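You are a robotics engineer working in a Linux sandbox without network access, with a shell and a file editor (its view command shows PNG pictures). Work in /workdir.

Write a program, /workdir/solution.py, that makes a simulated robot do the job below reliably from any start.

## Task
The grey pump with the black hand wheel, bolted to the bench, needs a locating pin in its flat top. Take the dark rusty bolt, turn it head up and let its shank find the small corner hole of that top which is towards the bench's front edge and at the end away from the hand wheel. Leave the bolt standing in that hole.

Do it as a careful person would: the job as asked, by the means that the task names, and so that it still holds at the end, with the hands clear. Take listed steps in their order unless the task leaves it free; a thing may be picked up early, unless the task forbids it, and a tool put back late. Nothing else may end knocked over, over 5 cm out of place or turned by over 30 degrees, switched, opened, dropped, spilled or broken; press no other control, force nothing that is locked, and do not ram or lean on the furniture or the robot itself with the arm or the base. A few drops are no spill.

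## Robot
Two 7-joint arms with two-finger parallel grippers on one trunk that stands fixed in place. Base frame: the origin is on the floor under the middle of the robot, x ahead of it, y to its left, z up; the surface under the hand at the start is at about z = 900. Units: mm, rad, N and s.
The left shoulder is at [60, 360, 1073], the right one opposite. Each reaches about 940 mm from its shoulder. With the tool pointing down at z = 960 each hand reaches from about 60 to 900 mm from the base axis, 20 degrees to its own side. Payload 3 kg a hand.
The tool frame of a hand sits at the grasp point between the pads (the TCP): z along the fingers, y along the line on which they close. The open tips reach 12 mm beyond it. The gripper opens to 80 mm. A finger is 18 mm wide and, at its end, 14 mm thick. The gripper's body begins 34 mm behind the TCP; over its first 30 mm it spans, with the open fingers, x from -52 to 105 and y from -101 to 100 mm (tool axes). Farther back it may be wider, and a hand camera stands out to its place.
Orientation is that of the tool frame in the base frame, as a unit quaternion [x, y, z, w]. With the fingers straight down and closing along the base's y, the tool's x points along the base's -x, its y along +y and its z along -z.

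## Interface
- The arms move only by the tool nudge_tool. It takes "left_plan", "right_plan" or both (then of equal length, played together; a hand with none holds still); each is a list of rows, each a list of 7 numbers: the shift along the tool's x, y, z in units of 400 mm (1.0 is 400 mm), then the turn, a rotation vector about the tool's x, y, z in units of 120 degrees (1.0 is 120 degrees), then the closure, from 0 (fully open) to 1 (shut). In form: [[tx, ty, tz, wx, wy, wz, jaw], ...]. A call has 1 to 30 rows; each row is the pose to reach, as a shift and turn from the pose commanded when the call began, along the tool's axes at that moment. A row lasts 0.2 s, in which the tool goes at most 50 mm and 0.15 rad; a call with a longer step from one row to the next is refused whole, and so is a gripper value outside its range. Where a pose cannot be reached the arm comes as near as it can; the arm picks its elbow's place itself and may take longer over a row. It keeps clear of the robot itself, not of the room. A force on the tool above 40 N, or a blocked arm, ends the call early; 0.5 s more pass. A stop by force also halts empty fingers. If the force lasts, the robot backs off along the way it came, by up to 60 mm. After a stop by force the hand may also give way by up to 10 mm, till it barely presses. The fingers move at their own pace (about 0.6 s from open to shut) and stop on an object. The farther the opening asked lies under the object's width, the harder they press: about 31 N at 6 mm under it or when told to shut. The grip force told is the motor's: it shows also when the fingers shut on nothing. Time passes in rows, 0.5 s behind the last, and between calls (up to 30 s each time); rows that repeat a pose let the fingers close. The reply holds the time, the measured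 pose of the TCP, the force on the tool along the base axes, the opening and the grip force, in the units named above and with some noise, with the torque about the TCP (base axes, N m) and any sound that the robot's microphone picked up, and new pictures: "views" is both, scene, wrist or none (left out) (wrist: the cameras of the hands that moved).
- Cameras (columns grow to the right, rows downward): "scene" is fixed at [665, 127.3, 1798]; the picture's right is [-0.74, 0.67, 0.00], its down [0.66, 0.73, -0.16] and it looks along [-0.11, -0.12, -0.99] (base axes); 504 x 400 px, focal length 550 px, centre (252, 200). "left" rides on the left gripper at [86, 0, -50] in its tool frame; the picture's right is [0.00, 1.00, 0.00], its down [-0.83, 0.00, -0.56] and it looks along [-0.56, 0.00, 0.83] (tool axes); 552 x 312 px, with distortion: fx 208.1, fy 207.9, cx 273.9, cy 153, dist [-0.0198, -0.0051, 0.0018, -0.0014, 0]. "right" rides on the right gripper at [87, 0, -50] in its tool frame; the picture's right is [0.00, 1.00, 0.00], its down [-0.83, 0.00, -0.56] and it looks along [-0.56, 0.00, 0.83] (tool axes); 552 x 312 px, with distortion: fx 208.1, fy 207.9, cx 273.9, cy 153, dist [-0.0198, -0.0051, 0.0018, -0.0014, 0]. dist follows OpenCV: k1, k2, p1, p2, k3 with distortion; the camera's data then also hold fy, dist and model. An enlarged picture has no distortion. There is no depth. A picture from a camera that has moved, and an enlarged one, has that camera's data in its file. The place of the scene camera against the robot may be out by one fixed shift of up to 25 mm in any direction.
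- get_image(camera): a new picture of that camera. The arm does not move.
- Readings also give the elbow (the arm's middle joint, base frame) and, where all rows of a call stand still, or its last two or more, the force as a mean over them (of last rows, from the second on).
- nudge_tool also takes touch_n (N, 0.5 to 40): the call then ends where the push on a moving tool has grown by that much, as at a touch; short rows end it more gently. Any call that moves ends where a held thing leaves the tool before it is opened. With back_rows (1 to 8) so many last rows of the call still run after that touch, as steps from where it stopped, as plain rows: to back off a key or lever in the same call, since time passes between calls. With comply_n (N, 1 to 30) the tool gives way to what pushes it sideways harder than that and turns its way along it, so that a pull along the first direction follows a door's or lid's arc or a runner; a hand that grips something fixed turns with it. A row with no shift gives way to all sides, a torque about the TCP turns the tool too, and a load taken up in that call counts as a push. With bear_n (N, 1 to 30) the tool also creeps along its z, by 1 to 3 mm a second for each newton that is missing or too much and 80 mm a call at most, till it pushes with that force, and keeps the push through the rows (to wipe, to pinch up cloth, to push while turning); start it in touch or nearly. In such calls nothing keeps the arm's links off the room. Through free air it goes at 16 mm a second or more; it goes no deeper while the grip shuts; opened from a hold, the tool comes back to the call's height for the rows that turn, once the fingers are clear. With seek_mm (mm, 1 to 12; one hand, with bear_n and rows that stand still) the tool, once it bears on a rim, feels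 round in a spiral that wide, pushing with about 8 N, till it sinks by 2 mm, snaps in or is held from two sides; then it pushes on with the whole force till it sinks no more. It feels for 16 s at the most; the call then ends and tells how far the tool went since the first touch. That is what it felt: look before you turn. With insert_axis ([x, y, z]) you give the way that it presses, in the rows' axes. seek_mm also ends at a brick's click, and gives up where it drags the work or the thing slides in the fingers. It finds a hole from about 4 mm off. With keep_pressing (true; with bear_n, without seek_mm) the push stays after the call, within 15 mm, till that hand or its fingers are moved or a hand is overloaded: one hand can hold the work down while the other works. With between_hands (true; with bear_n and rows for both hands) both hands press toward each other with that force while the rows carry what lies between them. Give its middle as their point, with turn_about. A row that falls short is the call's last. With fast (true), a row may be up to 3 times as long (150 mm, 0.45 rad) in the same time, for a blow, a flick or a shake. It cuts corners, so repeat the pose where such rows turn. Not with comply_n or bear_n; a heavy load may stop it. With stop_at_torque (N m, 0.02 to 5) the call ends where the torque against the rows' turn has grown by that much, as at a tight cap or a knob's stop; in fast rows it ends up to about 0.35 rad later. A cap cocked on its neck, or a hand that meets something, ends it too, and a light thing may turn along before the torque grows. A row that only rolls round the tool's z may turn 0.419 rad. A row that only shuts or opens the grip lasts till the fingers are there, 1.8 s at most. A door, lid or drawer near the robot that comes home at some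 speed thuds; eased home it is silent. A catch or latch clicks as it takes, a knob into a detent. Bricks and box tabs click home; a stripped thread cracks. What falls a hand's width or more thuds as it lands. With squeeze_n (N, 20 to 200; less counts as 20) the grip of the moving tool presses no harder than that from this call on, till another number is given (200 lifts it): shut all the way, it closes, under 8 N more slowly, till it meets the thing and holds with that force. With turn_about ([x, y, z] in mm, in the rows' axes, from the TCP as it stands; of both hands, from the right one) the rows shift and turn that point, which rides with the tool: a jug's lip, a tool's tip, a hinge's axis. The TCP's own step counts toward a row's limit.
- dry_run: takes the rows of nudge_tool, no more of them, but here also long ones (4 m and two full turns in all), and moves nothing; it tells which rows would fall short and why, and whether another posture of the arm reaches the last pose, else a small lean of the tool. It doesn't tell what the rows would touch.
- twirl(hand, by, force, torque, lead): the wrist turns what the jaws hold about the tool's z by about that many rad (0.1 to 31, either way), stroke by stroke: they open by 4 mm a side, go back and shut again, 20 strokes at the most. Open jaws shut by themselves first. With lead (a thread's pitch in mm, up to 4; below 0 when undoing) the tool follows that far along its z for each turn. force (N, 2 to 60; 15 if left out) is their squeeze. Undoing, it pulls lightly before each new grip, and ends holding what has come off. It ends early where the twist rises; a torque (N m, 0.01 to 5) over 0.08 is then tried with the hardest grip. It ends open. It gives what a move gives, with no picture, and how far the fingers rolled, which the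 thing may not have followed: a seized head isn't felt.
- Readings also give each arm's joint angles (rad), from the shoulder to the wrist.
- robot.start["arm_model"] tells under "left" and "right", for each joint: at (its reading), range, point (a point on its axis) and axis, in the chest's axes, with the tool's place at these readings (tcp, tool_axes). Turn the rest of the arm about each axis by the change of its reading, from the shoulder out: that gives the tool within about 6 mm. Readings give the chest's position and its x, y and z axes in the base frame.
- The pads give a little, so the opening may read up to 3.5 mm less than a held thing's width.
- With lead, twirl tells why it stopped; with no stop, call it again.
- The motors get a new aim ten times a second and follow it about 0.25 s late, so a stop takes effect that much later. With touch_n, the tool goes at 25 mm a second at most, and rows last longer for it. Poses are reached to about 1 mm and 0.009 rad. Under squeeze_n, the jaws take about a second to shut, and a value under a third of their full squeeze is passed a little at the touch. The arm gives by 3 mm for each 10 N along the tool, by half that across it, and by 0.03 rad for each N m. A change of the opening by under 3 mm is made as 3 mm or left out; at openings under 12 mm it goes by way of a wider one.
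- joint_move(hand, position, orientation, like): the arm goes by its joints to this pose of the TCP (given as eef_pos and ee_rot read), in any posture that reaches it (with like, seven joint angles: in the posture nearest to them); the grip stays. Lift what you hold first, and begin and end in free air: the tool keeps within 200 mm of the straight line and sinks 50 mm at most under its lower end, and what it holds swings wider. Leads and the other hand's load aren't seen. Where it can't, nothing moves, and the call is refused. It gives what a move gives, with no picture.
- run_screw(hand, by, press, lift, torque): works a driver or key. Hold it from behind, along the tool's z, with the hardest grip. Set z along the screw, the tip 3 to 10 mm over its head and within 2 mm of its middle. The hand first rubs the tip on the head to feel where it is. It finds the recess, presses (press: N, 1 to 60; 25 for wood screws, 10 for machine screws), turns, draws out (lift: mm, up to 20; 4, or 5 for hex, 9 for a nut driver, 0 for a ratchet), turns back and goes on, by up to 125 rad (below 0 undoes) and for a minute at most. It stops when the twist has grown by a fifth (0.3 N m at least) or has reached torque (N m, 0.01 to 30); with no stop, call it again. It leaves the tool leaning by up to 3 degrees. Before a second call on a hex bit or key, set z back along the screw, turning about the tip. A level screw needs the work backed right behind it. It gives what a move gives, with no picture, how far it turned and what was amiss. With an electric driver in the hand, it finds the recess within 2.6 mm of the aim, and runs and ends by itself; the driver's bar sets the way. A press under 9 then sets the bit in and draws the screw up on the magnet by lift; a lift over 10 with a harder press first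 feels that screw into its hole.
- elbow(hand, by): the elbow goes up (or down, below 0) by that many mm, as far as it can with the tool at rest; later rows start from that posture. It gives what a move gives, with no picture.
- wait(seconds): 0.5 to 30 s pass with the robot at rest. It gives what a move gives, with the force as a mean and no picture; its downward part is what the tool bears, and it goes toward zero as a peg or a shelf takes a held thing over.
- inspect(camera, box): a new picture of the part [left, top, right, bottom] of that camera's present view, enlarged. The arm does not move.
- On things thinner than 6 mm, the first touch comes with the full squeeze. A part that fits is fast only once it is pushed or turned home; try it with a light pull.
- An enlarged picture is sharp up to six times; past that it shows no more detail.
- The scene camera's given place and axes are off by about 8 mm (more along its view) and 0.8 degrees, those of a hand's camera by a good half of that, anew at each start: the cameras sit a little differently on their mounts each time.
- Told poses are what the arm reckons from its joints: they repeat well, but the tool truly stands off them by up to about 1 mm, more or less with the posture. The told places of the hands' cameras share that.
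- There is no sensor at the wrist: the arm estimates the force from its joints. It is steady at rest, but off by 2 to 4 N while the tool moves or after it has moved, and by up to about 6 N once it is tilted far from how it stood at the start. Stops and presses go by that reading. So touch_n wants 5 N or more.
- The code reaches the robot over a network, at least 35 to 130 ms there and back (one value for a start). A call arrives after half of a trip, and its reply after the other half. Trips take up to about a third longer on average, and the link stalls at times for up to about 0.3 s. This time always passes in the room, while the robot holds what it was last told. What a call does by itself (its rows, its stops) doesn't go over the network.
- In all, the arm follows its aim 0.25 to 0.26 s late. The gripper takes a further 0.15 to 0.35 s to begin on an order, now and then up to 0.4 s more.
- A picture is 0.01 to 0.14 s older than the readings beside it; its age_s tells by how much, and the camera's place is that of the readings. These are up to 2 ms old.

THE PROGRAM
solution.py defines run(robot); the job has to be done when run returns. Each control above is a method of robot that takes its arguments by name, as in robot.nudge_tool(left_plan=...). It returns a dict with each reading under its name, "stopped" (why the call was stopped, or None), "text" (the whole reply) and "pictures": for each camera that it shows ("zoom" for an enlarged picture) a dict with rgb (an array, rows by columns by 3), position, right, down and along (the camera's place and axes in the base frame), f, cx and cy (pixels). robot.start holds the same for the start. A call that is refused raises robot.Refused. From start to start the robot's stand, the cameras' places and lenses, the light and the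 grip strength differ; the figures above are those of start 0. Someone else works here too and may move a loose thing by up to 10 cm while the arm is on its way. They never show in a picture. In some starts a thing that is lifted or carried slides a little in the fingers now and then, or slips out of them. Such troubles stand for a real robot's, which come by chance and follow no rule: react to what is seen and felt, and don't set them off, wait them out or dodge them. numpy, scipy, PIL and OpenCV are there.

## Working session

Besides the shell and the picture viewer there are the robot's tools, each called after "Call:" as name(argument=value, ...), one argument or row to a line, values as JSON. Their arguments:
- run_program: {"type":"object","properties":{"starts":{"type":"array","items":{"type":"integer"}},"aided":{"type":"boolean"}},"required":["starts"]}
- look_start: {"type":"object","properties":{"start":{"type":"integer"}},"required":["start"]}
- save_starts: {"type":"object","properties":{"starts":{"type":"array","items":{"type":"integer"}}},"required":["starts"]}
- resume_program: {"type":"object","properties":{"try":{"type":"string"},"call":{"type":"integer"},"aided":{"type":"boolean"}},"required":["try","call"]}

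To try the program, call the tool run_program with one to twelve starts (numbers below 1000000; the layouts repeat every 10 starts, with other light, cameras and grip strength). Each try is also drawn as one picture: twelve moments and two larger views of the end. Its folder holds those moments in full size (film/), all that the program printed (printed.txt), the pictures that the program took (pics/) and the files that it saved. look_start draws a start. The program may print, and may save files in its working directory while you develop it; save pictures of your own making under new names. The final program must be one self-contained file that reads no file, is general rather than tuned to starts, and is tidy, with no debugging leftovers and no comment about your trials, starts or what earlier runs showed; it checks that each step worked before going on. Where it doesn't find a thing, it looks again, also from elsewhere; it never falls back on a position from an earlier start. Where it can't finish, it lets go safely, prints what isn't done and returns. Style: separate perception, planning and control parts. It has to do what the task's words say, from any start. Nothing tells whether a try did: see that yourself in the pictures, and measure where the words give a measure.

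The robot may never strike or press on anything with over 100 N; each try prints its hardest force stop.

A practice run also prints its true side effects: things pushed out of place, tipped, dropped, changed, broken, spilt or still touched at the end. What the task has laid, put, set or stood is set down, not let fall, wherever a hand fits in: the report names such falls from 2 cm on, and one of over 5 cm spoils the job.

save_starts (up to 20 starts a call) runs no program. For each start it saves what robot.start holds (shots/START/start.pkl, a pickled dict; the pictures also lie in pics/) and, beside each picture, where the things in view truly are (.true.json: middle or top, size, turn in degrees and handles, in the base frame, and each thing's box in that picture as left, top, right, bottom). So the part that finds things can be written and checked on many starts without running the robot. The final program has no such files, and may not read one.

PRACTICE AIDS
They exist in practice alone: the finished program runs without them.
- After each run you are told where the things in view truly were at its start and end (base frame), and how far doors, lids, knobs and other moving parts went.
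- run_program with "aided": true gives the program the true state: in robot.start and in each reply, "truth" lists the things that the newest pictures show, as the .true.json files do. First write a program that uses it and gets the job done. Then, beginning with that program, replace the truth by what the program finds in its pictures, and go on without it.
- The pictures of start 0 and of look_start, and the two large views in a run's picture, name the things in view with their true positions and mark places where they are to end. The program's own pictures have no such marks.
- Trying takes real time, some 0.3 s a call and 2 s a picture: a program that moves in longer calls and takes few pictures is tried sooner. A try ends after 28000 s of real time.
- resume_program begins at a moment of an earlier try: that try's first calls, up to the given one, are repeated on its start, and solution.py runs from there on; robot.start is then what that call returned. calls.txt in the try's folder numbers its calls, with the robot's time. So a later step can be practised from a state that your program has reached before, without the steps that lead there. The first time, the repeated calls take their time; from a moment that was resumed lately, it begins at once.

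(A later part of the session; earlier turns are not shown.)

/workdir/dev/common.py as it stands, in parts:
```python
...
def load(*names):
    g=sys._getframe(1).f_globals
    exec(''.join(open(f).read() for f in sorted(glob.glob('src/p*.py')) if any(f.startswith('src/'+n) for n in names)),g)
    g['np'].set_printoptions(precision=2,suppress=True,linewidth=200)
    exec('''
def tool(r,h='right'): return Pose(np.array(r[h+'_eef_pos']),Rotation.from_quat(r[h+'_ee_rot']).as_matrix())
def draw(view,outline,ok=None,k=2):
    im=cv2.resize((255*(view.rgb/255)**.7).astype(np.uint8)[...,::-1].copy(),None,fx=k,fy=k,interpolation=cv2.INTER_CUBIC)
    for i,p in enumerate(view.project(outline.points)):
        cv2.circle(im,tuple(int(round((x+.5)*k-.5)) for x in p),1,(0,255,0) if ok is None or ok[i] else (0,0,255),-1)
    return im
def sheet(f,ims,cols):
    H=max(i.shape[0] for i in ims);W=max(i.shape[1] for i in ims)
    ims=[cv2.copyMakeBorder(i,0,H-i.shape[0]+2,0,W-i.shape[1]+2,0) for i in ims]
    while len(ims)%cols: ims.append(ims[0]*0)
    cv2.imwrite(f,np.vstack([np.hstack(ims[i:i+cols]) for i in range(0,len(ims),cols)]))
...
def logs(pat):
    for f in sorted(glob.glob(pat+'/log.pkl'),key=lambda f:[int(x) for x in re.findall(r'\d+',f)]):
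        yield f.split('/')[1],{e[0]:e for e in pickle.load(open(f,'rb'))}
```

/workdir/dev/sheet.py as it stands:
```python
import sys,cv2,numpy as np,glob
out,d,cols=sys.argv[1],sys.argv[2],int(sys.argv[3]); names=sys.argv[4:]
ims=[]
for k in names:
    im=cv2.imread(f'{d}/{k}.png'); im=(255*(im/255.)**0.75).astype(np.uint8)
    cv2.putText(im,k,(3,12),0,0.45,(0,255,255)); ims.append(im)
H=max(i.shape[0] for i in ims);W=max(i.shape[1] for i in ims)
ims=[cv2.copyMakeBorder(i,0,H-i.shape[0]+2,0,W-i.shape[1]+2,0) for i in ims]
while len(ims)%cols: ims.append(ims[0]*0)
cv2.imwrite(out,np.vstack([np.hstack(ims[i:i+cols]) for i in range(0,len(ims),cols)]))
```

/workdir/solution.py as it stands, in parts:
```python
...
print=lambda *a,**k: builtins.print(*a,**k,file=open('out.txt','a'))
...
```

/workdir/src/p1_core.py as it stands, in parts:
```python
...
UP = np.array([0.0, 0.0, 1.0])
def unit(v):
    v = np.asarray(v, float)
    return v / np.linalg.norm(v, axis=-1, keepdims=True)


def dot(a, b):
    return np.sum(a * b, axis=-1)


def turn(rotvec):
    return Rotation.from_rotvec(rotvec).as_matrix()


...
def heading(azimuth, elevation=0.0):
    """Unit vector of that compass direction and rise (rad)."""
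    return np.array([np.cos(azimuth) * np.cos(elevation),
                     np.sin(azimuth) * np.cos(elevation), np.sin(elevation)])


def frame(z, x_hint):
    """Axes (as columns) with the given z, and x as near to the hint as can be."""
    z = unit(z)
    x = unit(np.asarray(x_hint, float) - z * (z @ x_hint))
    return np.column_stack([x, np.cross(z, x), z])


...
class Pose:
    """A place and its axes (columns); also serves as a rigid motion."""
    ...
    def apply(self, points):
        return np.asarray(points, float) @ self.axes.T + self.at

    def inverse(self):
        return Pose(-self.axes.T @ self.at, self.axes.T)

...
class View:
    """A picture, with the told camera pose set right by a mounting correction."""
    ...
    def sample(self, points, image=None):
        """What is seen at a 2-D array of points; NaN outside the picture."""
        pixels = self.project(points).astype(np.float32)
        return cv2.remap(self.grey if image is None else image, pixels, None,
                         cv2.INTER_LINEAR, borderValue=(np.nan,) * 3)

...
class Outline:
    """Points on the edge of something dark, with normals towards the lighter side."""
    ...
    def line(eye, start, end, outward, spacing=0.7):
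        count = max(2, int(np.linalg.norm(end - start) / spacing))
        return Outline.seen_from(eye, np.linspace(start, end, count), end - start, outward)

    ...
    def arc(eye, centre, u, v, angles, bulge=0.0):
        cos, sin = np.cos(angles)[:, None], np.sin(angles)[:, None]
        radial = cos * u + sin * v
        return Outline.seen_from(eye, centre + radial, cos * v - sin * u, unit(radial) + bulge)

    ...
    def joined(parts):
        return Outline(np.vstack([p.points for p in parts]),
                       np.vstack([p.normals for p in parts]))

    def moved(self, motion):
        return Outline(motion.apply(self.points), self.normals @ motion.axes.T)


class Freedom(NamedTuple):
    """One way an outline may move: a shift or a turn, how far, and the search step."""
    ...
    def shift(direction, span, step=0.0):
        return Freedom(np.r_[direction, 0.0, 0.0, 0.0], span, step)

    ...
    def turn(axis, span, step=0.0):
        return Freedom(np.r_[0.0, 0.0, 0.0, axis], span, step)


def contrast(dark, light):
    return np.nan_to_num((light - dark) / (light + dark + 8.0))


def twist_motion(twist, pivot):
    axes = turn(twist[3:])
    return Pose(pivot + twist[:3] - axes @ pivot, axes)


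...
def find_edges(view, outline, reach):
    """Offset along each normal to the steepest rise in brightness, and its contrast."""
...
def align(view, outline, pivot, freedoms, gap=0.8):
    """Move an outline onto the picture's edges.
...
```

View /workdir/dev/t1.png

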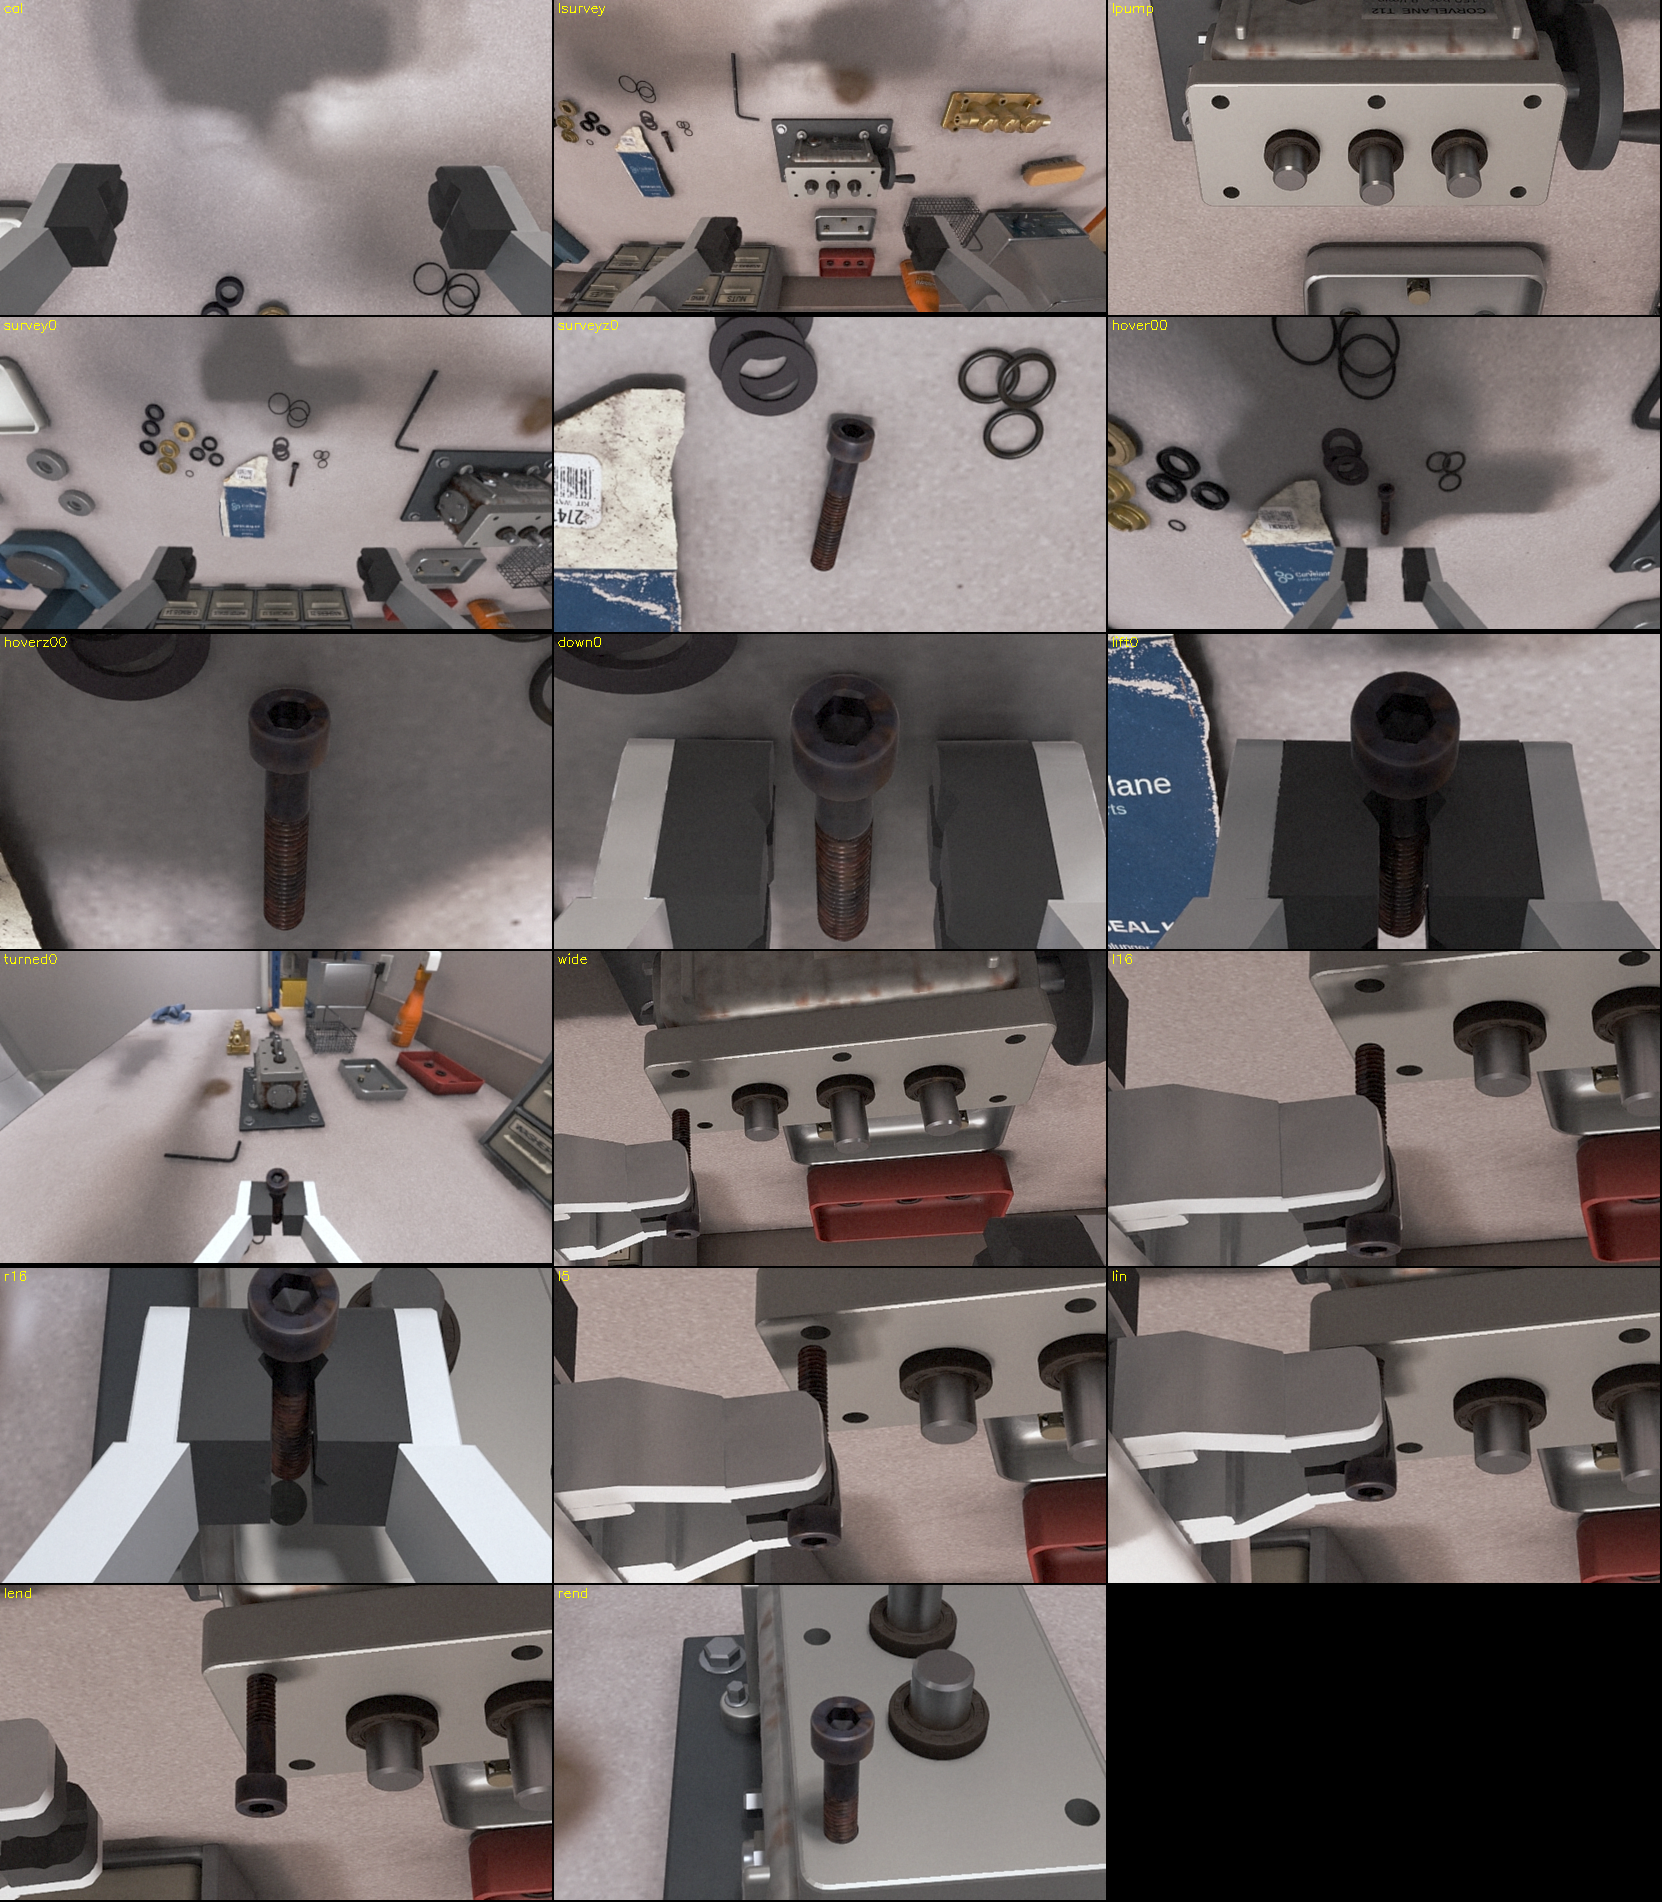

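```bash
cd /workdir; ls runs/003_start0 | head -40; python dev/sheet.py dev/t1.png runs/003_start0 3 side0z side1z side2z; python - <<'E'
import json,pickle,glob,numpy as np
t=json.load(open('shots/0/pics/000_scene.true.json'))['things']
print([(x['name'],[int(v) for v in x.get('centre',x.get('top'))]) for x in t if 'seal' not in x['name'] and 'ring' not in x['name']])
for i in range(0,20,2):
    s=pickle.load(open(f'shots/{i}/start.pkl','rb')); print(i,s['left_eef_pos'],s['left_ee_rot'],s['right_eef_pos'],s['right_ee_rot'])
E
```

```text
calls.txt
down.png
downz.png
film
film.png
lift.png
liftz.png
log.pkl
near.png
nearl.png
nearlz.png
nearz.png
over.png
overz.png
pics
pre.png
prez.png
printed.txt
shut.png
shutz.png
side0.png
side0z.png
side1.png
side1z.png
side2.png
side2z.png
solution.py
tmp.png
[('rusty bolt', [716, -65, 904]), ('front right bolt hole', [718, 156, 970]), ('left pump plunger', [740, 240, 987]), ('middle pump plunger', [740, 210, 991]), ('right pump plunger', [740, 180, 984]), ('pump hand wheel', [740, 296, 948]), ('valve plug', [660, 420, 951]), ('valve plug', [660, 450, 951]), ('valve plug', [660, 480, 951]), ('brass pump head', [660, 450, 924]), ('hex key', [630, 85, 902]), ('scuffed brass spacer', [651, -200, 904])]
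0 [614.3, 280.2, 1206.3] [0.0, 1.0, 0.0, 0.0] [511.1, -163.0, 1263.0] [0.001, 1.0, 0.0, 0.0]
2 [503.9, 173.6, 1251.3] [0.0, 1.0, 0.0, 0.0] [598.7, -241.8, 1194.4] [0.0, 1.0, 0.0, 0.0]
4 [627.2, 252.3, 1222.3] [0.0, 1.0, 0.0, 0.0] [652.8, -247.0, 1227.1] [-0.001, 1.0, 0.0, 0.0]
6 [526.2, 209.5, 1208.0] [0.0, 1.0, 0.0, 0.0] [659.9, -191.7, 1187.7] [0.0, 1.0, 0.0, 0.0]
8 [534.9, 241.3, 1279.9] [0.0, 1.0, 0.0, -0.001] [535.7, -220.5, 1227.3] [0.0, 1.0, 0.0, 0.0]
10 [565.0, 334.9, 1269.3] [0.0, 1.0, 0.0, 0.0] [509.0, -187.0, 1262.5] [0.0, 1.0, 0.0, 0.0]
12 [602.3, 291.2, 1223.0] [0.0, 1.0, 0.0, 0.0] [529.1, -231.8, 1262.4] [0.001, 1.0, 0.0, 0.0]
14 [503.7, 233.3, 1214.5] [0.0, 1.0, 0.0, 0.0] [579.9, -186.7, 1232.4] [0.0, 1.0, 0.0, 0.0]
16 [505.3, 210.9, 1212.7] [0.0, 1.0, 0.0, -0.001] [495.0, -230.5, 1232.1] [-0.001, 1.0, 0.0, 0.001]
18 [506.6, 168.2, 1217.0] [0.0, 1.0, 0.001, 0.0] [522.3, -286.1, 1264.7] [0.0, 1.0, 0.0, 0.0]
```

View /workdir/dev/t1.png

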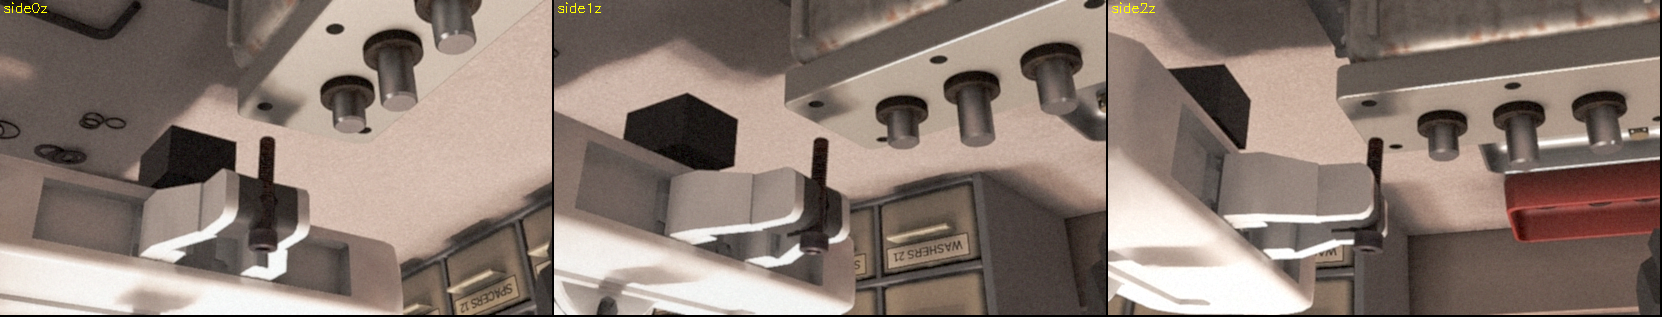

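```bash
cd /workdir; cat > src/p2_mount.py <<'E'


# ------------------------------------- perception: a hand camera's mounting

# Edges of one finger pad that the hand's own camera sees against the room, as start,
# end and outward direction in the tool frame; y counts from the pad's gripping face.
PAD_EDGES = np.array([
    [(7.3, 0.5, 11.0), (7.3, 7.3, 11.0), (1, 0, 1)],
    [(9.0, 9.5, -4.6), (9.0, 9.5, 7.0), (0, 1, 0)],
    [(-8.0, 8.74, -5.26), (8.0, 8.74, -5.26), (0, 1, 0)],
    [(-9.0, 1.0, -5.26), (-9.0, 6.0, -5.26), (-1, 0, 0)],
    [(-9.0, 0.26, -4.8), (-9.0, 0.26, -1.5), (0, -1, 0)],
    [(-9.0, 0.32, 5.5), (-9.0, 0.32, 8.0), (0, -1, 0)]])


def fit_mount(view, tool, opening):
    """How a hand camera sits off its told pose, from where it sees its own pads."""
    parts = []
    for mirror in ([1, 1, 1], [1, -1, 1]):
        for start, end, outward in PAD_EDGES:
            ends = tool.apply((np.array([start, end]) + [0, opening / 2, 0]) * mirror)
            parts.append(Outline.line(view.camera.at, *ends, tool.axes @ (outward * mirror)))
    sight = frame(tool.at - view.camera.at, tool.axes[:, 0]).T
    freedoms = [Freedom.shift(axis, span, step)
                for axis, span, step in zip(sight, (16, 16, 24), (0.8, 0.8, 2.0))]
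    freedoms += [Freedom.turn(axis, 0.02) for axis in sight]
    motion, on_edge = align(view, Outline.joined(parts), tool.at, freedoms)
    if on_edge.mean() < 0.8:
        return None
    return view.camera.inverse() @ motion.inverse() @ view.camera
E
cat > src/p3_pump.py <<'E'


# ------------------------------------------------------ perception: the pump

# The pump's frame lies in its flat top: x across it, y towards the hand wheel.
PUMP_HEIGHT = 82.0
HOLES = np.array([(-22, -54, 0), (22, -54, 0), (-22, 0, 0), (-22, 54, 0), (22, 54, 0)], float)
FAR_FROM_WHEEL = (0, 1)
HOLE_RADIUS = 3.1
HOLE_DEPTH = 12.0


class Overhead:
    """A view redrawn from straight above at one height, one pixel to the millimetre."""

    def __init__(self, view, height, reach=330):
        self.origin = np.r_[view.camera.at[:2].round() + [100 - reach, -reach], height]
        x, y = np.mgrid[:2 * reach, :2 * reach]
        grey = view.sample(self.origin + np.dstack([x, y, np.zeros_like(x)]))
        self.seen = np.isfinite(grey)
        self.grey = np.nan_to_num(grey)

    def darkness(self, width):
        """0 to 1: how much darker than its surroundings a thing under that width is."""
        disc = cv2.getStructuringElement(cv2.MORPH_ELLIPSE, (width, width))
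        around = cv2.morphologyEx(self.grey, cv2.MORPH_CLOSE, disc)
        return np.clip(4 * contrast(self.grey, around), 0, 1) * self.seen

    def peaks(self, score, least, count):
        """The pixels of the highest local maxima."""
        top = (score == cv2.dilate(score, np.ones((11, 11), np.uint8))) & (score > least)
        return np.argwhere(top)[np.argsort(-score[top])[:count]]


def spot_pump(view, bench):
    """Rough poses of the pump, best first, from dark dots in the pattern of its holes."""
    overhead = Overhead(view, bench + PUMP_HEIGHT)
    radius = np.hypot(*np.mgrid[-8:9, -8:9])
    inside, around = radius < 2.5, (radius > 5) & (radius < 7.5)
    score = cv2.filter2D(overhead.darkness(13), -1,
                         inside / inside.sum() - 2 * around / around.sum())
    pixels = overhead.peaks(score, 0.15, 150)
    dots, strength = pixels @ [1, 1j], score[tuple(pixels.T)]
    pattern = HOLES @ [1, 1j, 0]
    spans = (dots[None, :] - dots[:, None]) / (pattern[3] - pattern[0])
    found = []
    for i, j in np.argwhere(np.abs(np.abs(spans) - 1) < 0.12):
        gaps = np.abs((dots[i] + (pattern - pattern[0]) * spans[i, j])[:, None] - dots)
        if gaps.min(axis=1).max() < 4:
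            middle = dots[i] - pattern[0] * spans[i, j]
            seen = overhead.origin + [middle.real, middle.imag, 0]
            at = view.camera.at + (seen - view.camera.at) / abs(spans[i, j])
            found.append((strength[gaps.argmin(axis=1)].sum() - 0.2 * gaps.min(axis=1).sum(),
                          Pose(at, turn(np.angle(spans[i, j]) * UP))))
    return [pose for _, pose in sorted(found, key=lambda f: -f[0])[:3]]


def fit_holes(view, pump, freedoms, gap=1.0):
    """The motion that lays the pump's holes on those seen, and which of them are seen."""
    u, v = HOLE_RADIUS * pump.axes.T[:2]
    angles = np.linspace(0, 2 * np.pi, 24, endpoint=False)
    rims = [Outline.arc(view.camera.at, hole, u, v, angles) for hole in pump.apply(HOLES)]
    motion, on_edge = align(view, Outline.joined(rims), pump.at, freedoms, gap)
    return motion, on_edge.reshape(len(HOLES), -1).mean(axis=1) > 0.7


def fit_pump(view, guess):
    """The exact pose of the pump near a guess, or None."""
    sight = frame(guess.at - view.camera.at, guess.axes[:, 0]).T
    freedoms = [Freedom.shift(axis, span, step)
                for axis, span, step in zip(sight, (8, 8, 16), (1, 1, 4))]
    motion, seen = fit_holes(view, guess, freedoms + [Freedom.turn(UP, 0.06, 0.02)])
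    return motion @ guess if seen.all() else None
E
cat > dev/t_pump.py <<'E'
import sys,time; sys.path.insert(0,'dev')
from common import *
load('p0','p1','p2','p3')
def T(e,name): return [x for x in e[2]['truth'] if x['name']==name]
for n,L in logs('runs/005_*'):
    e=L['cal']; t=time.time(); m=fit_mount(View(e[1]),tool(e[2]),e[2]['right_grip_width']); t=time.time()-t
    tr=[x for e in L.values() for x in (e[3] or []) if x['name']=='front right bolt hole'][0]['top']
    H=np.r_[tr[:2],982]
    s=f'{n} mount {m.at} {t:.1f}s'
    v=View(L['lsurvey'][1]); g=spot_pump(v,900)
    s+=f' L{len(g)}'
    if g:
        p=fit_pump(View(L['lpump'][1]),g[0]); s+=f' {g[0].apply(HOLES[0])-H} {p and p.apply(HOLES[0])-H}'
    g=spot_pump(View(L['survey0'][1],m),900); s+=f' R{len(g)}'
    if g: s+=f' {g[0].apply(HOLES[0])-H}'
    P=Pose(H-HOLES[0],np.eye(3))
    v=View(L['rend'][1],m)
    M,seen=fit_holes(v,P,[Freedom.shift(a,6,.7) for a in np.eye(3)])
    s+=f' rend {M.apply(H)-H} {seen*1}'
    print(s)
E
python dev/t_pump.py
```

```text
005_start1 mount [ 3.62  5.92 -3.15] 0.6s L1 [-2.28  1.74  3.99] [-2.17  1.93  4.54] R2 [-1.  0.  0.] rend [ 0.26 -0.94  0.84] [1 1 1 0 0]
005_start2 mount [ 0.97  6.83 -1.45] 0.5s L1 [ 4.48 -8.87 -4.12] [ 3.63 -8.07 -2.28] R1 [-1. -1.  0.] rend [-1.4  -0.74 -0.68] [1 1 0 0 0]
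005_start3 mount [-2.35 -4.82 -0.62] 0.5s L1 [-4.01 -5.    0.01] [-3.59 -4.17 -0.26] R0 rend [-0.68  0.58 -0.09] [0 1 1 0 0]
005_start4 mount [-4.1   2.7  -8.11] 0.5s L2 [-4.55 -4.4   9.71] [-3.98 -4.29 10.11] R0 rend [-0.75 -0.93  0.17] [0 1 1 0 0]
005_start5 mount [-2.97 -3.02 -9.2 ] 0.5s L3 [-1.31  1.16 -2.04] [ 0.35  1.37 -3.5 ] R1 [-3.14 -2.61  2.98] rend [-1.    0.34  0.28] [0 1 1 0 0]
005_start6 mount [ -0.78   1.22 -18.09] 0.5s L3 [-0.58  0.16 -4.11] [ 0.42  0.94 -4.01] R0 rend [ 0.58 -0.09  0.67] [0 1 1 0 0]
005_start7 mount [-0.37 -1.67  6.68] 0.5s L2 [-3.55 -7.3   7.82] [-1.98 -6.99  7.47] R1 [ 1.97  0.81 -1.41] rend [-0.35  0.36  0.12] [0 1 1 0 0]
005_start8 mount [-3.35  0.78  4.26] 0.5s L1 [ 2.2  -1.68 -6.24] [ 2.35 -0.74 -5.57] R1 [ 1.49 -0.17 -1.44] rend [ 0.7  -0.26  0.55] [0 0 1 0 0]
005_start9 mount [ 0.98 -2.5   0.28] 0.5s L1 [ 3.   -4.16  7.86] [ 3.82 -3.5   7.13] R0 rend [ 0.93 -0.67  0.13] [0 1 1 0 0]
005_start10 mount [-2.08  1.02 -2.87] 0.5s L1 [0.56 1.8  4.01] [0.81 1.99 4.4 ] R0 rend [ 0.4  -1.41 -0.21] [0 1 1 0 0]
005_start11 mount [ 2.48 -3.44 -9.45] 0.6s L2 [ 0.31 -4.83 -4.12] [-0.56 -4.25 -2.63] R1 [-1.01 -2.01  0.01] rend [-0.06 -0.96  0.19] [0 1 1 0 0]
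005_start12 mount [-1.7  -2.02 -1.46] 0.5s L3 [-9.82  1.56  5.92] [-9.8   2.04  5.97] R1 [0. 0. 0.] rend [-0.01 -1.29  1.  ] [1 1 1 0 0]
```

```bash
cd /workdir; cat > src/p4_bolt.py <<'E'


# ------------------------------------------------------ perception: the bolt

# The bolt's frame sits at its tip, with z pointing to the head.
BOLT_LENGTH, SHANK_LENGTH = 40.0, 34.0
HEAD_RADIUS, SHANK_RADIUS = 4.9, 2.7
BOLT_CYLINDERS = ((0.0, SHANK_LENGTH, SHANK_RADIUS), (SHANK_LENGTH, BOLT_LENGTH, HEAD_RADIUS))
CHAMFER = 0.3


def bolt_middle(bolt):
    return bolt.apply([0, 0, BOLT_LENGTH / 2])


def lying_bolt(middle, azimuth, support):
    """The bolt as it rests on head and tip, its head towards the azimuth."""
    axis = heading(azimuth, np.arctan2(HEAD_RADIUS - SHANK_RADIUS, SHANK_LENGTH))
    tip = np.r_[middle[:2] - axis[:2] * BOLT_LENGTH / 2, support + SHANK_RADIUS]
    return Pose(tip, frame(axis, UP))


def behind_cylinder(eye, points, low, high, radius):
    """Whether the lines of sight to these points cross a cylinder about the z axis."""
    rays = points - eye
    ends = np.sort((np.array([low, high]) - eye[2]) / (rays[:, 2:] + 1e-9), axis=1)
    nearest = np.clip(-(rays[:, :2] @ eye[:2]) / dot(rays[:, :2], rays[:, :2]), *ends.T)
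    return np.linalg.norm(eye[:2] + nearest[:, None] * rays[:, :2], axis=1) < radius


def bolt_outline(view, bolt, shows=None):
    """The bolt's silhouette; shows(points) may leave out what is covered."""
    eye = bolt.inverse().apply(view.camera.at)
    facing = np.arctan2(eye[1], eye[0])
    parts = []
    for (low, high, radius), other in zip(BOLT_CYLINDERS, BOLT_CYLINDERS[::-1]):
        half = np.arccos(radius / max(np.hypot(*eye[:2]), 2 * radius))
        edges = []
        for out in (heading(facing - half), heading(facing + half)):
            edges.append(Outline.line(eye, radius * out + (low + 0.8) * UP,
                                      radius * out + (high - 0.8) * UP, out, spacing=0.9))
        for level, sign in ((low + CHAMFER, -1), (high - CHAMFER, 1)):
            far_side = sign * (eye[2] - level) > 0
            angles = facing + np.pi * far_side + np.linspace(-1.2, 1.2, int(3.5 * radius))
            edges.append(Outline.arc(eye, level * UP, *radius * np.eye(3)[:2], angles, sign * UP))
        part = Outline.joined(edges)
        wide = np.add(other, (-0.6, 0.6, 0.6))
        parts.append(part.only(~behind_cylinder(eye, part.points, *wide)))
    outline = Outline.joined(parts).moved(bolt)
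    return outline if shows is None else outline.only(shows(outline.points))


def spot_bolts(view, support, count=6):
    """Likely poses of the lying bolt with their scores, best first."""
    overhead = Overhead(view, support + HEAD_RADIUS - 1)
    darkness = overhead.darkness(17)
    x, y = np.mgrid[-28:29, -28:29]
    azimuths = np.radians(np.arange(0, 360, 7.5))
    best, best_azimuth = np.full((2, *darkness.shape), -1.0)
    for azimuth in azimuths:
        along = x * np.cos(azimuth) + y * np.sin(azimuth)
        across = np.abs(y * np.cos(azimuth) - x * np.sin(azimuth))
        radius = np.where(along > SHANK_LENGTH - BOLT_LENGTH / 2, HEAD_RADIUS, SHANK_RADIUS)
        beyond = np.abs(along) - BOLT_LENGTH / 2
        inside = (beyond < -1) & (across < radius - 0.7)
        beside = (beyond < -1) & (across > radius + 2) & (across < radius + 5)
        past_ends = (beyond > 4) & (beyond < 7) & (across < 3.5)
        kernel = inside / inside.sum() - beside / beside.sum() - 0.5 * past_ends / past_ends.sum()
        score = cv2.filter2D(darkness, -1, kernel)
        best_azimuth[score > best] = azimuth
        best = np.maximum(best, score)
    return [(best[i, j], lying_bolt(overhead.origin + [i, j, 0], best_azimuth[i, j], support))
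            for i, j in overhead.peaks(best, 0.3, count)]


def fit_bolt(view, bolt, freedoms, shows=None):
    """The bolt's pose near a guess, and the share of its outline that is seen there."""
    for _ in range(2):
        motion, on_edge = align(view, bolt_outline(view, bolt, shows), bolt_middle(bolt), freedoms)
        bolt = motion @ bolt
        freedoms = [f._replace(step=0.0) for f in freedoms]
    return bolt, on_edge.mean()


def fit_lying_bolt(view, guess):
    """As fit_bolt, for a bolt that lies either way round near the guess."""
    middle = bolt_middle(guess)
    freedoms = [Freedom.shift(axis, 7, 0.7) for axis in np.eye(3)[:2]]
    freedoms += [Freedom.turn(UP, 0.21, 0.07), Freedom.shift(unit(middle - view.camera.at), 10)]
    reverse = twist_motion(np.r_[0, 0, 0, np.pi * UP], middle) @ guess
    return max((fit_bolt(view, bolt, freedoms) for bolt in (guess, reverse)), key=lambda f: f[1])
E
python - <<'E'
s=open('/workdir/src/p1_core.py').read()
s=s.replace('''    def moved(self, motion):
''','''    def only(self, chosen):
        return Outline(self.points[chosen], self.normals[chosen])

    def moved(self, motion):
''')
open('/workdir/src/p1_core.py','w').write(s)
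E
cat > dev/t_bolt.py <<'E'
import sys,time; sys.path.insert(0,'dev')
from common import *
load('p0','p1','p2','p3','p4')
ims=[]
for n,L in logs('runs/005_*'):
    e=L['cal']; m=fit_mount(View(e[1]),tool(e[2]),e[2]['right_grip_width'])
    tr=[x for x in L['survey0'][3] if x['name']=='rusty bolt'][0]; C=np.array(tr['centre'])
    t=time.time(); c=spot_bolts(View(L['survey0'][1],m),900); t=time.time()-t
    s=f'{n[4:]} {t:.1f}s {np.array([x[0] for x in c[:3]])} {bolt_middle(c[0][1])-C}'
    b=c[0][1]
    for k in ('surveyz0','hoverz00','down0'):
        v=View(L[k][1],m); b,q=fit_lying_bolt(v,b)
        s+=f' | {bolt_middle(b)-C} {np.degrees(np.arctan2(-b.axes[1,2],-b.axes[0,2]))-tr["yaw"]-90:.1f} {q:.2f}'
        o=bolt_outline(v,b); off,st=find_edges(v,o,.8)
        if n in('005_start3','005_start6'): ims.append(draw(v,o,np.abs(off)<.25)[:,280:830])
    print(s)
sheet('dev/t1.png',ims,3)
E
python dev/t_bolt.py
```

```text
start1 0.8s [0.87 0.74 0.66] [-2.    0.   -0.01] | [-8.77  1.04  8.24] 0.1 0.88 | [-8.43  1.21  7.33] 0.2 0.71 | [-10.45   1.47   5.75] 0.1 0.64
start2 0.8s [0.91 0.74 0.65] [-1.   -1.   -0.01] | [-6.67  0.23  8.35] 0.1 0.83 | [-8.64  0.61  8.07] 0.2 0.71 | [-10.11   0.61   6.07] 0.2 0.68
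start3 0.8s [0.88 0.75 0.66] [ 0.   -2.   -0.01] | [-6.15 -1.6   8.29] 0.2 0.72 | [-5.32  0.2   6.84] -0.2 0.71 | [-6.15  0.33  5.04] -0.2 0.64
start4 0.8s [0.84 0.73 0.64] [ 0.    0.   -0.01] | [-9.09  1.48 11.22] 0.2 0.88 | [-9.79  1.32  9.25] 0.3 0.73 | [-11.44   1.52   7.02] 0.2 0.70
start5 0.8s [0.9  0.76 0.64] [ 0.    0.   -0.01] | [-7.02  1.66  9.22] 0.3 0.87 | [-6.26  0.87  8.85] 0.2 0.69 | [-8.84  1.16  6.04] 0.2 0.66
start6 0.8s [0.9  0.73 0.63] [ 0.   -2.   -0.01] | [-5.76 -2.17  9.09] 0.1 0.78 | [-5.63 -0.05  7.86] -0.1 0.70 | [-11.34   1.05   6.27] -0.1 0.68
start7 0.8s [0.88 0.74 0.64] [-1.   -1.   -0.01] | [-8.74  0.42  9.37] 0.1 0.88 | [-5.56  0.72  6.78] 0.1 0.72 | [-5.93  0.69  4.47] 0.0 0.61
start8 0.8s [0.9  0.74 0.66] [ 1.   -2.   -0.01] | [-5.14 -0.38  8.3 ] -0.1 0.86 | [-4.44  0.14  6.62] -0.0 0.71 | [-7.78  0.52  4.7 ] -0.0 0.65
start9 0.8s [0.89 0.75 0.68] [-1.   -2.   -0.01] | [-5.58 -1.33  6.77] 0.1 0.74 | [-4.76  0.25  6.65] -0.0 0.72 | [-5.45  0.43  4.76] -0.0 0.66
start10 0.8s [0.89 0.75 0.68] [-1.   -1.   -0.01] | [-6.24 -1.37  9.14] 0.2 0.75 | [-5.55  0.16  8.07] 0.1 0.70 | [-8.55  0.5   5.81] 0.2 0.62
start11 0.8s [0.87 0.75 0.66] [-1.   -2.   -0.01] | [-9.56  0.06 10.  ] 0.0 0.87 | [-6.55  0.55  8.32] -0.1 0.69 | [-7.13  0.81  6.01] -0.1 0.64
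start12 0.8s [0.92 0.73 0.64] [ 0.   -2.   -0.01] | [-7.24 -0.15  9.93] 0.1 0.86 | [-5.39 -0.09  8.42] 0.0 0.71 | [-7.93  0.36  6.22] 0.1 0.70
```

View /workdir/dev/t1.png

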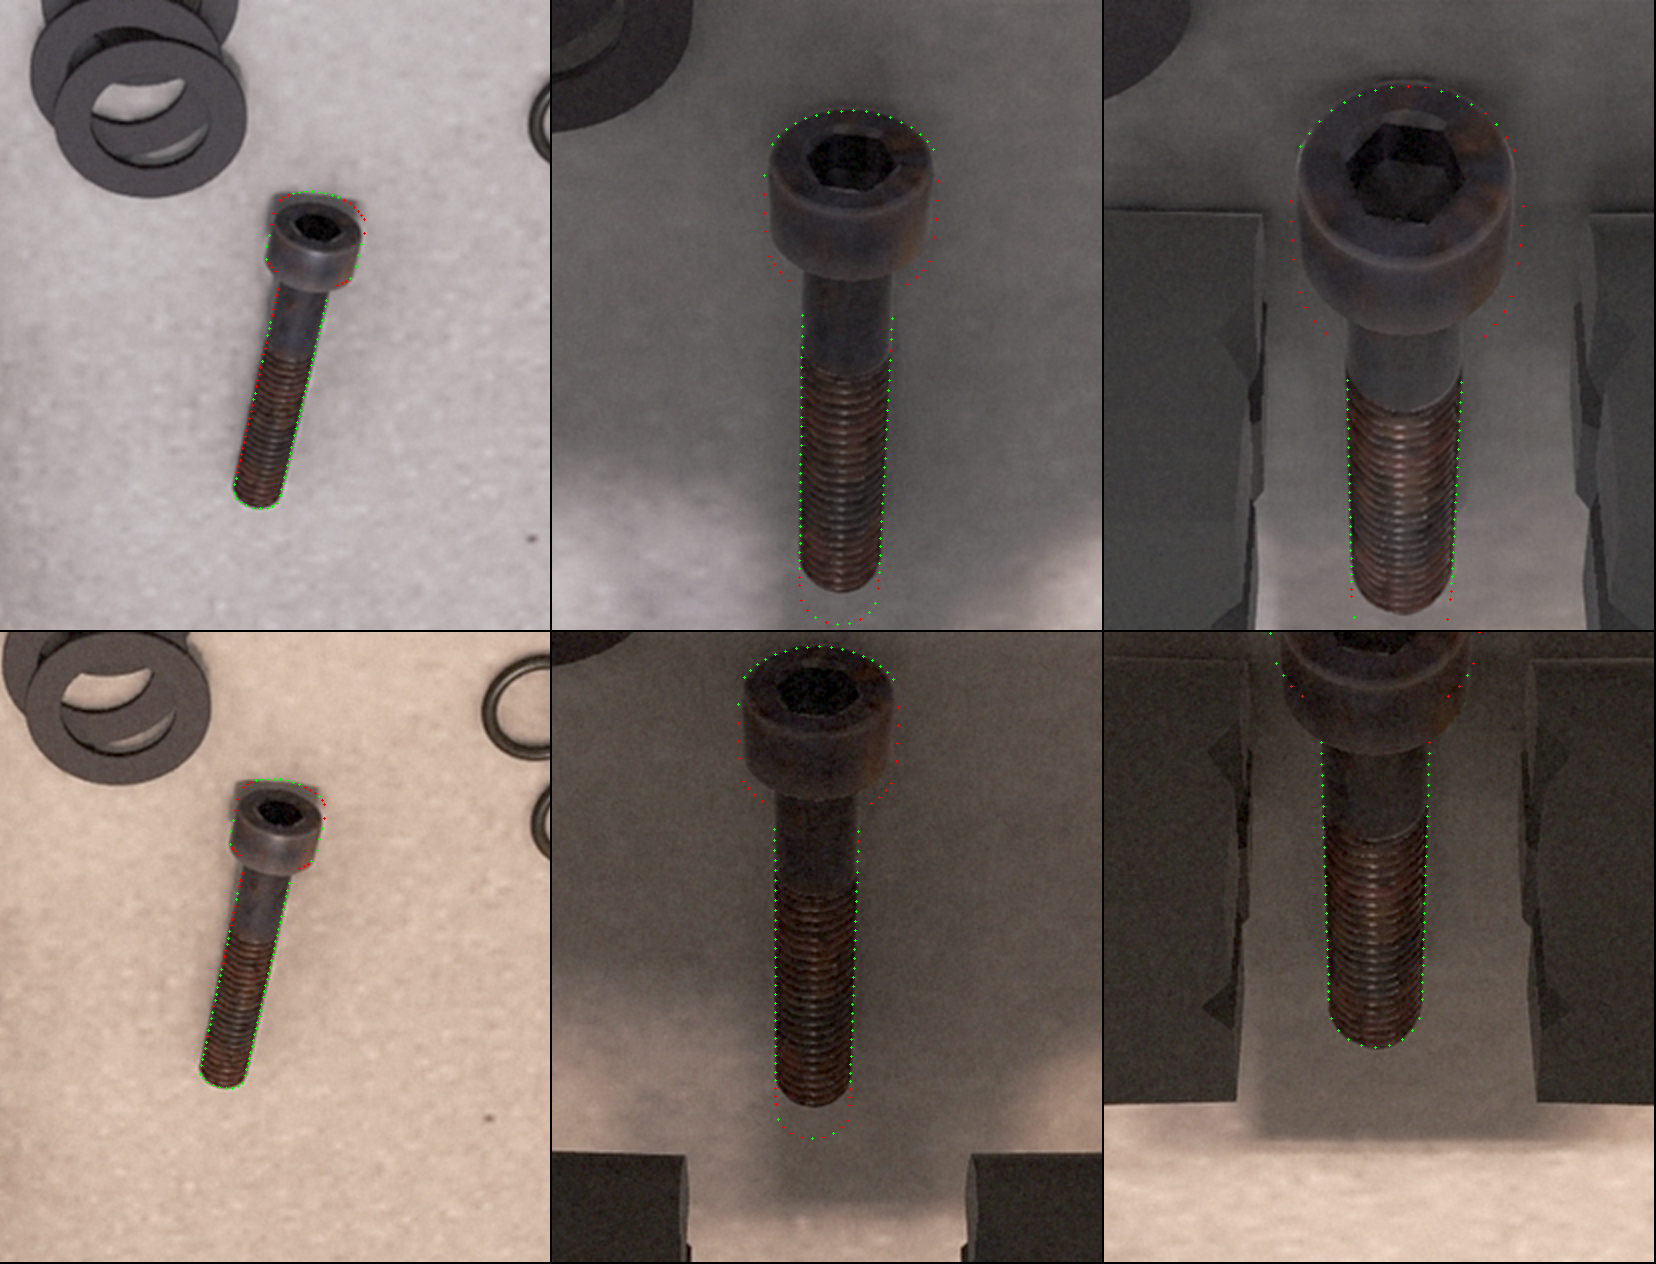

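```bash
cd /workdir; sed -i 's/HEAD_RADIUS, SHANK_RADIUS = 4.9, 2.7/HEAD_RADIUS, SHANK_RADIUS = 4.9, 2.9/' src/p4_bolt.py; cat > dev/t_bolt2.py <<'E'
import sys,time; sys.path.insert(0,'dev')
from common import *
load('p0','p1','p2','p3','p4')
R=[];ims=[]
for n,L in logs('runs/005_*'):
    e=L['cal']; m=fit_mount(View(e[1]),tool(e[2]),e[2]['right_grip_width'])
    tr=[x for x in L['survey0'][3] if x['name']=='rusty bolt'][0]; C=np.array(tr['centre'])
    b=lying_bolt(C,np.radians(tr['yaw']-90),900); s=n
    for k in ('surveyz0','hoverz00','down0'):
        v=View(L[k][1],m); b,q=fit_bolt(v,b,[Freedom.shift(a,4,.5) for a in np.eye(3)[:2]]+[Freedom.turn(UP,.1)])
        o=bolt_outline(v,b); off,st=find_edges(v,o,.8); P=b.inverse().apply(o.points); r=np.hypot(P[:,0],P[:,1])
        g=[(P[:,2]<.5),(P[:,2]>.5)&(P[:,2]<20),(P[:,2]>20)&(r<4),(r>4)&(P[:,2]<34.5),(r>4)&(P[:,2]>34.5)&(P[:,2]<39.5),P[:,2]>39.5]
        R.append([np.median(off[x&(st>.05)]) if (x&(st>.05)).any() else np.nan for x in g]+list(bolt_middle(b)-C)+[q])
        if n in('005_start3','005_start6'): ims.append(draw(v,o,np.abs(off)<.25)[:,280:830])
R=np.array(R).reshape(-1,3,10)
print('tip thread plain under side top | dx dy dz q'); print(np.nanmedian(R,0)); print(np.nanstd(R,0)); print(R[:,:,9].T)
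sheet('dev/t1.png',ims,3)
E
python dev/t_bolt2.py
```

```text
tip thread plain under side top | dx dy dz q
[[-0.05  0.05  0.05 -0.01  0.11  0.8   0.14 -0.73  0.07  0.89]
 [-0.09  0.08 -0.06 -0.03  0.04 -0.04 -0.11 -0.31  0.07  0.98]
 [-0.11  0.09  0.08  0.01 -0.06 -0.04 -0.18 -0.3   0.07  0.86]]
[[0.13 0.03 0.04 0.14 0.02 0.39 0.79 0.66 0.   0.05]
 [0.12 0.02 0.02 0.05 0.03 0.03 0.45 0.41 0.   0.07]
 [0.12 0.03 0.04 0.07 0.08 0.04 0.73 0.4  0.   0.07]]
[[0.84 0.9  0.84 0.89 0.92 0.86 0.89 0.9  0.72 0.88 0.92 0.92]
 [0.82 0.82 0.98 0.98 0.99 0.97 1.   0.98 0.9  0.99 1.   0.98]
 [0.75 0.76 0.95 0.78 0.97 0.79 0.87 0.91 0.88 0.85 0.94 0.82]]
```

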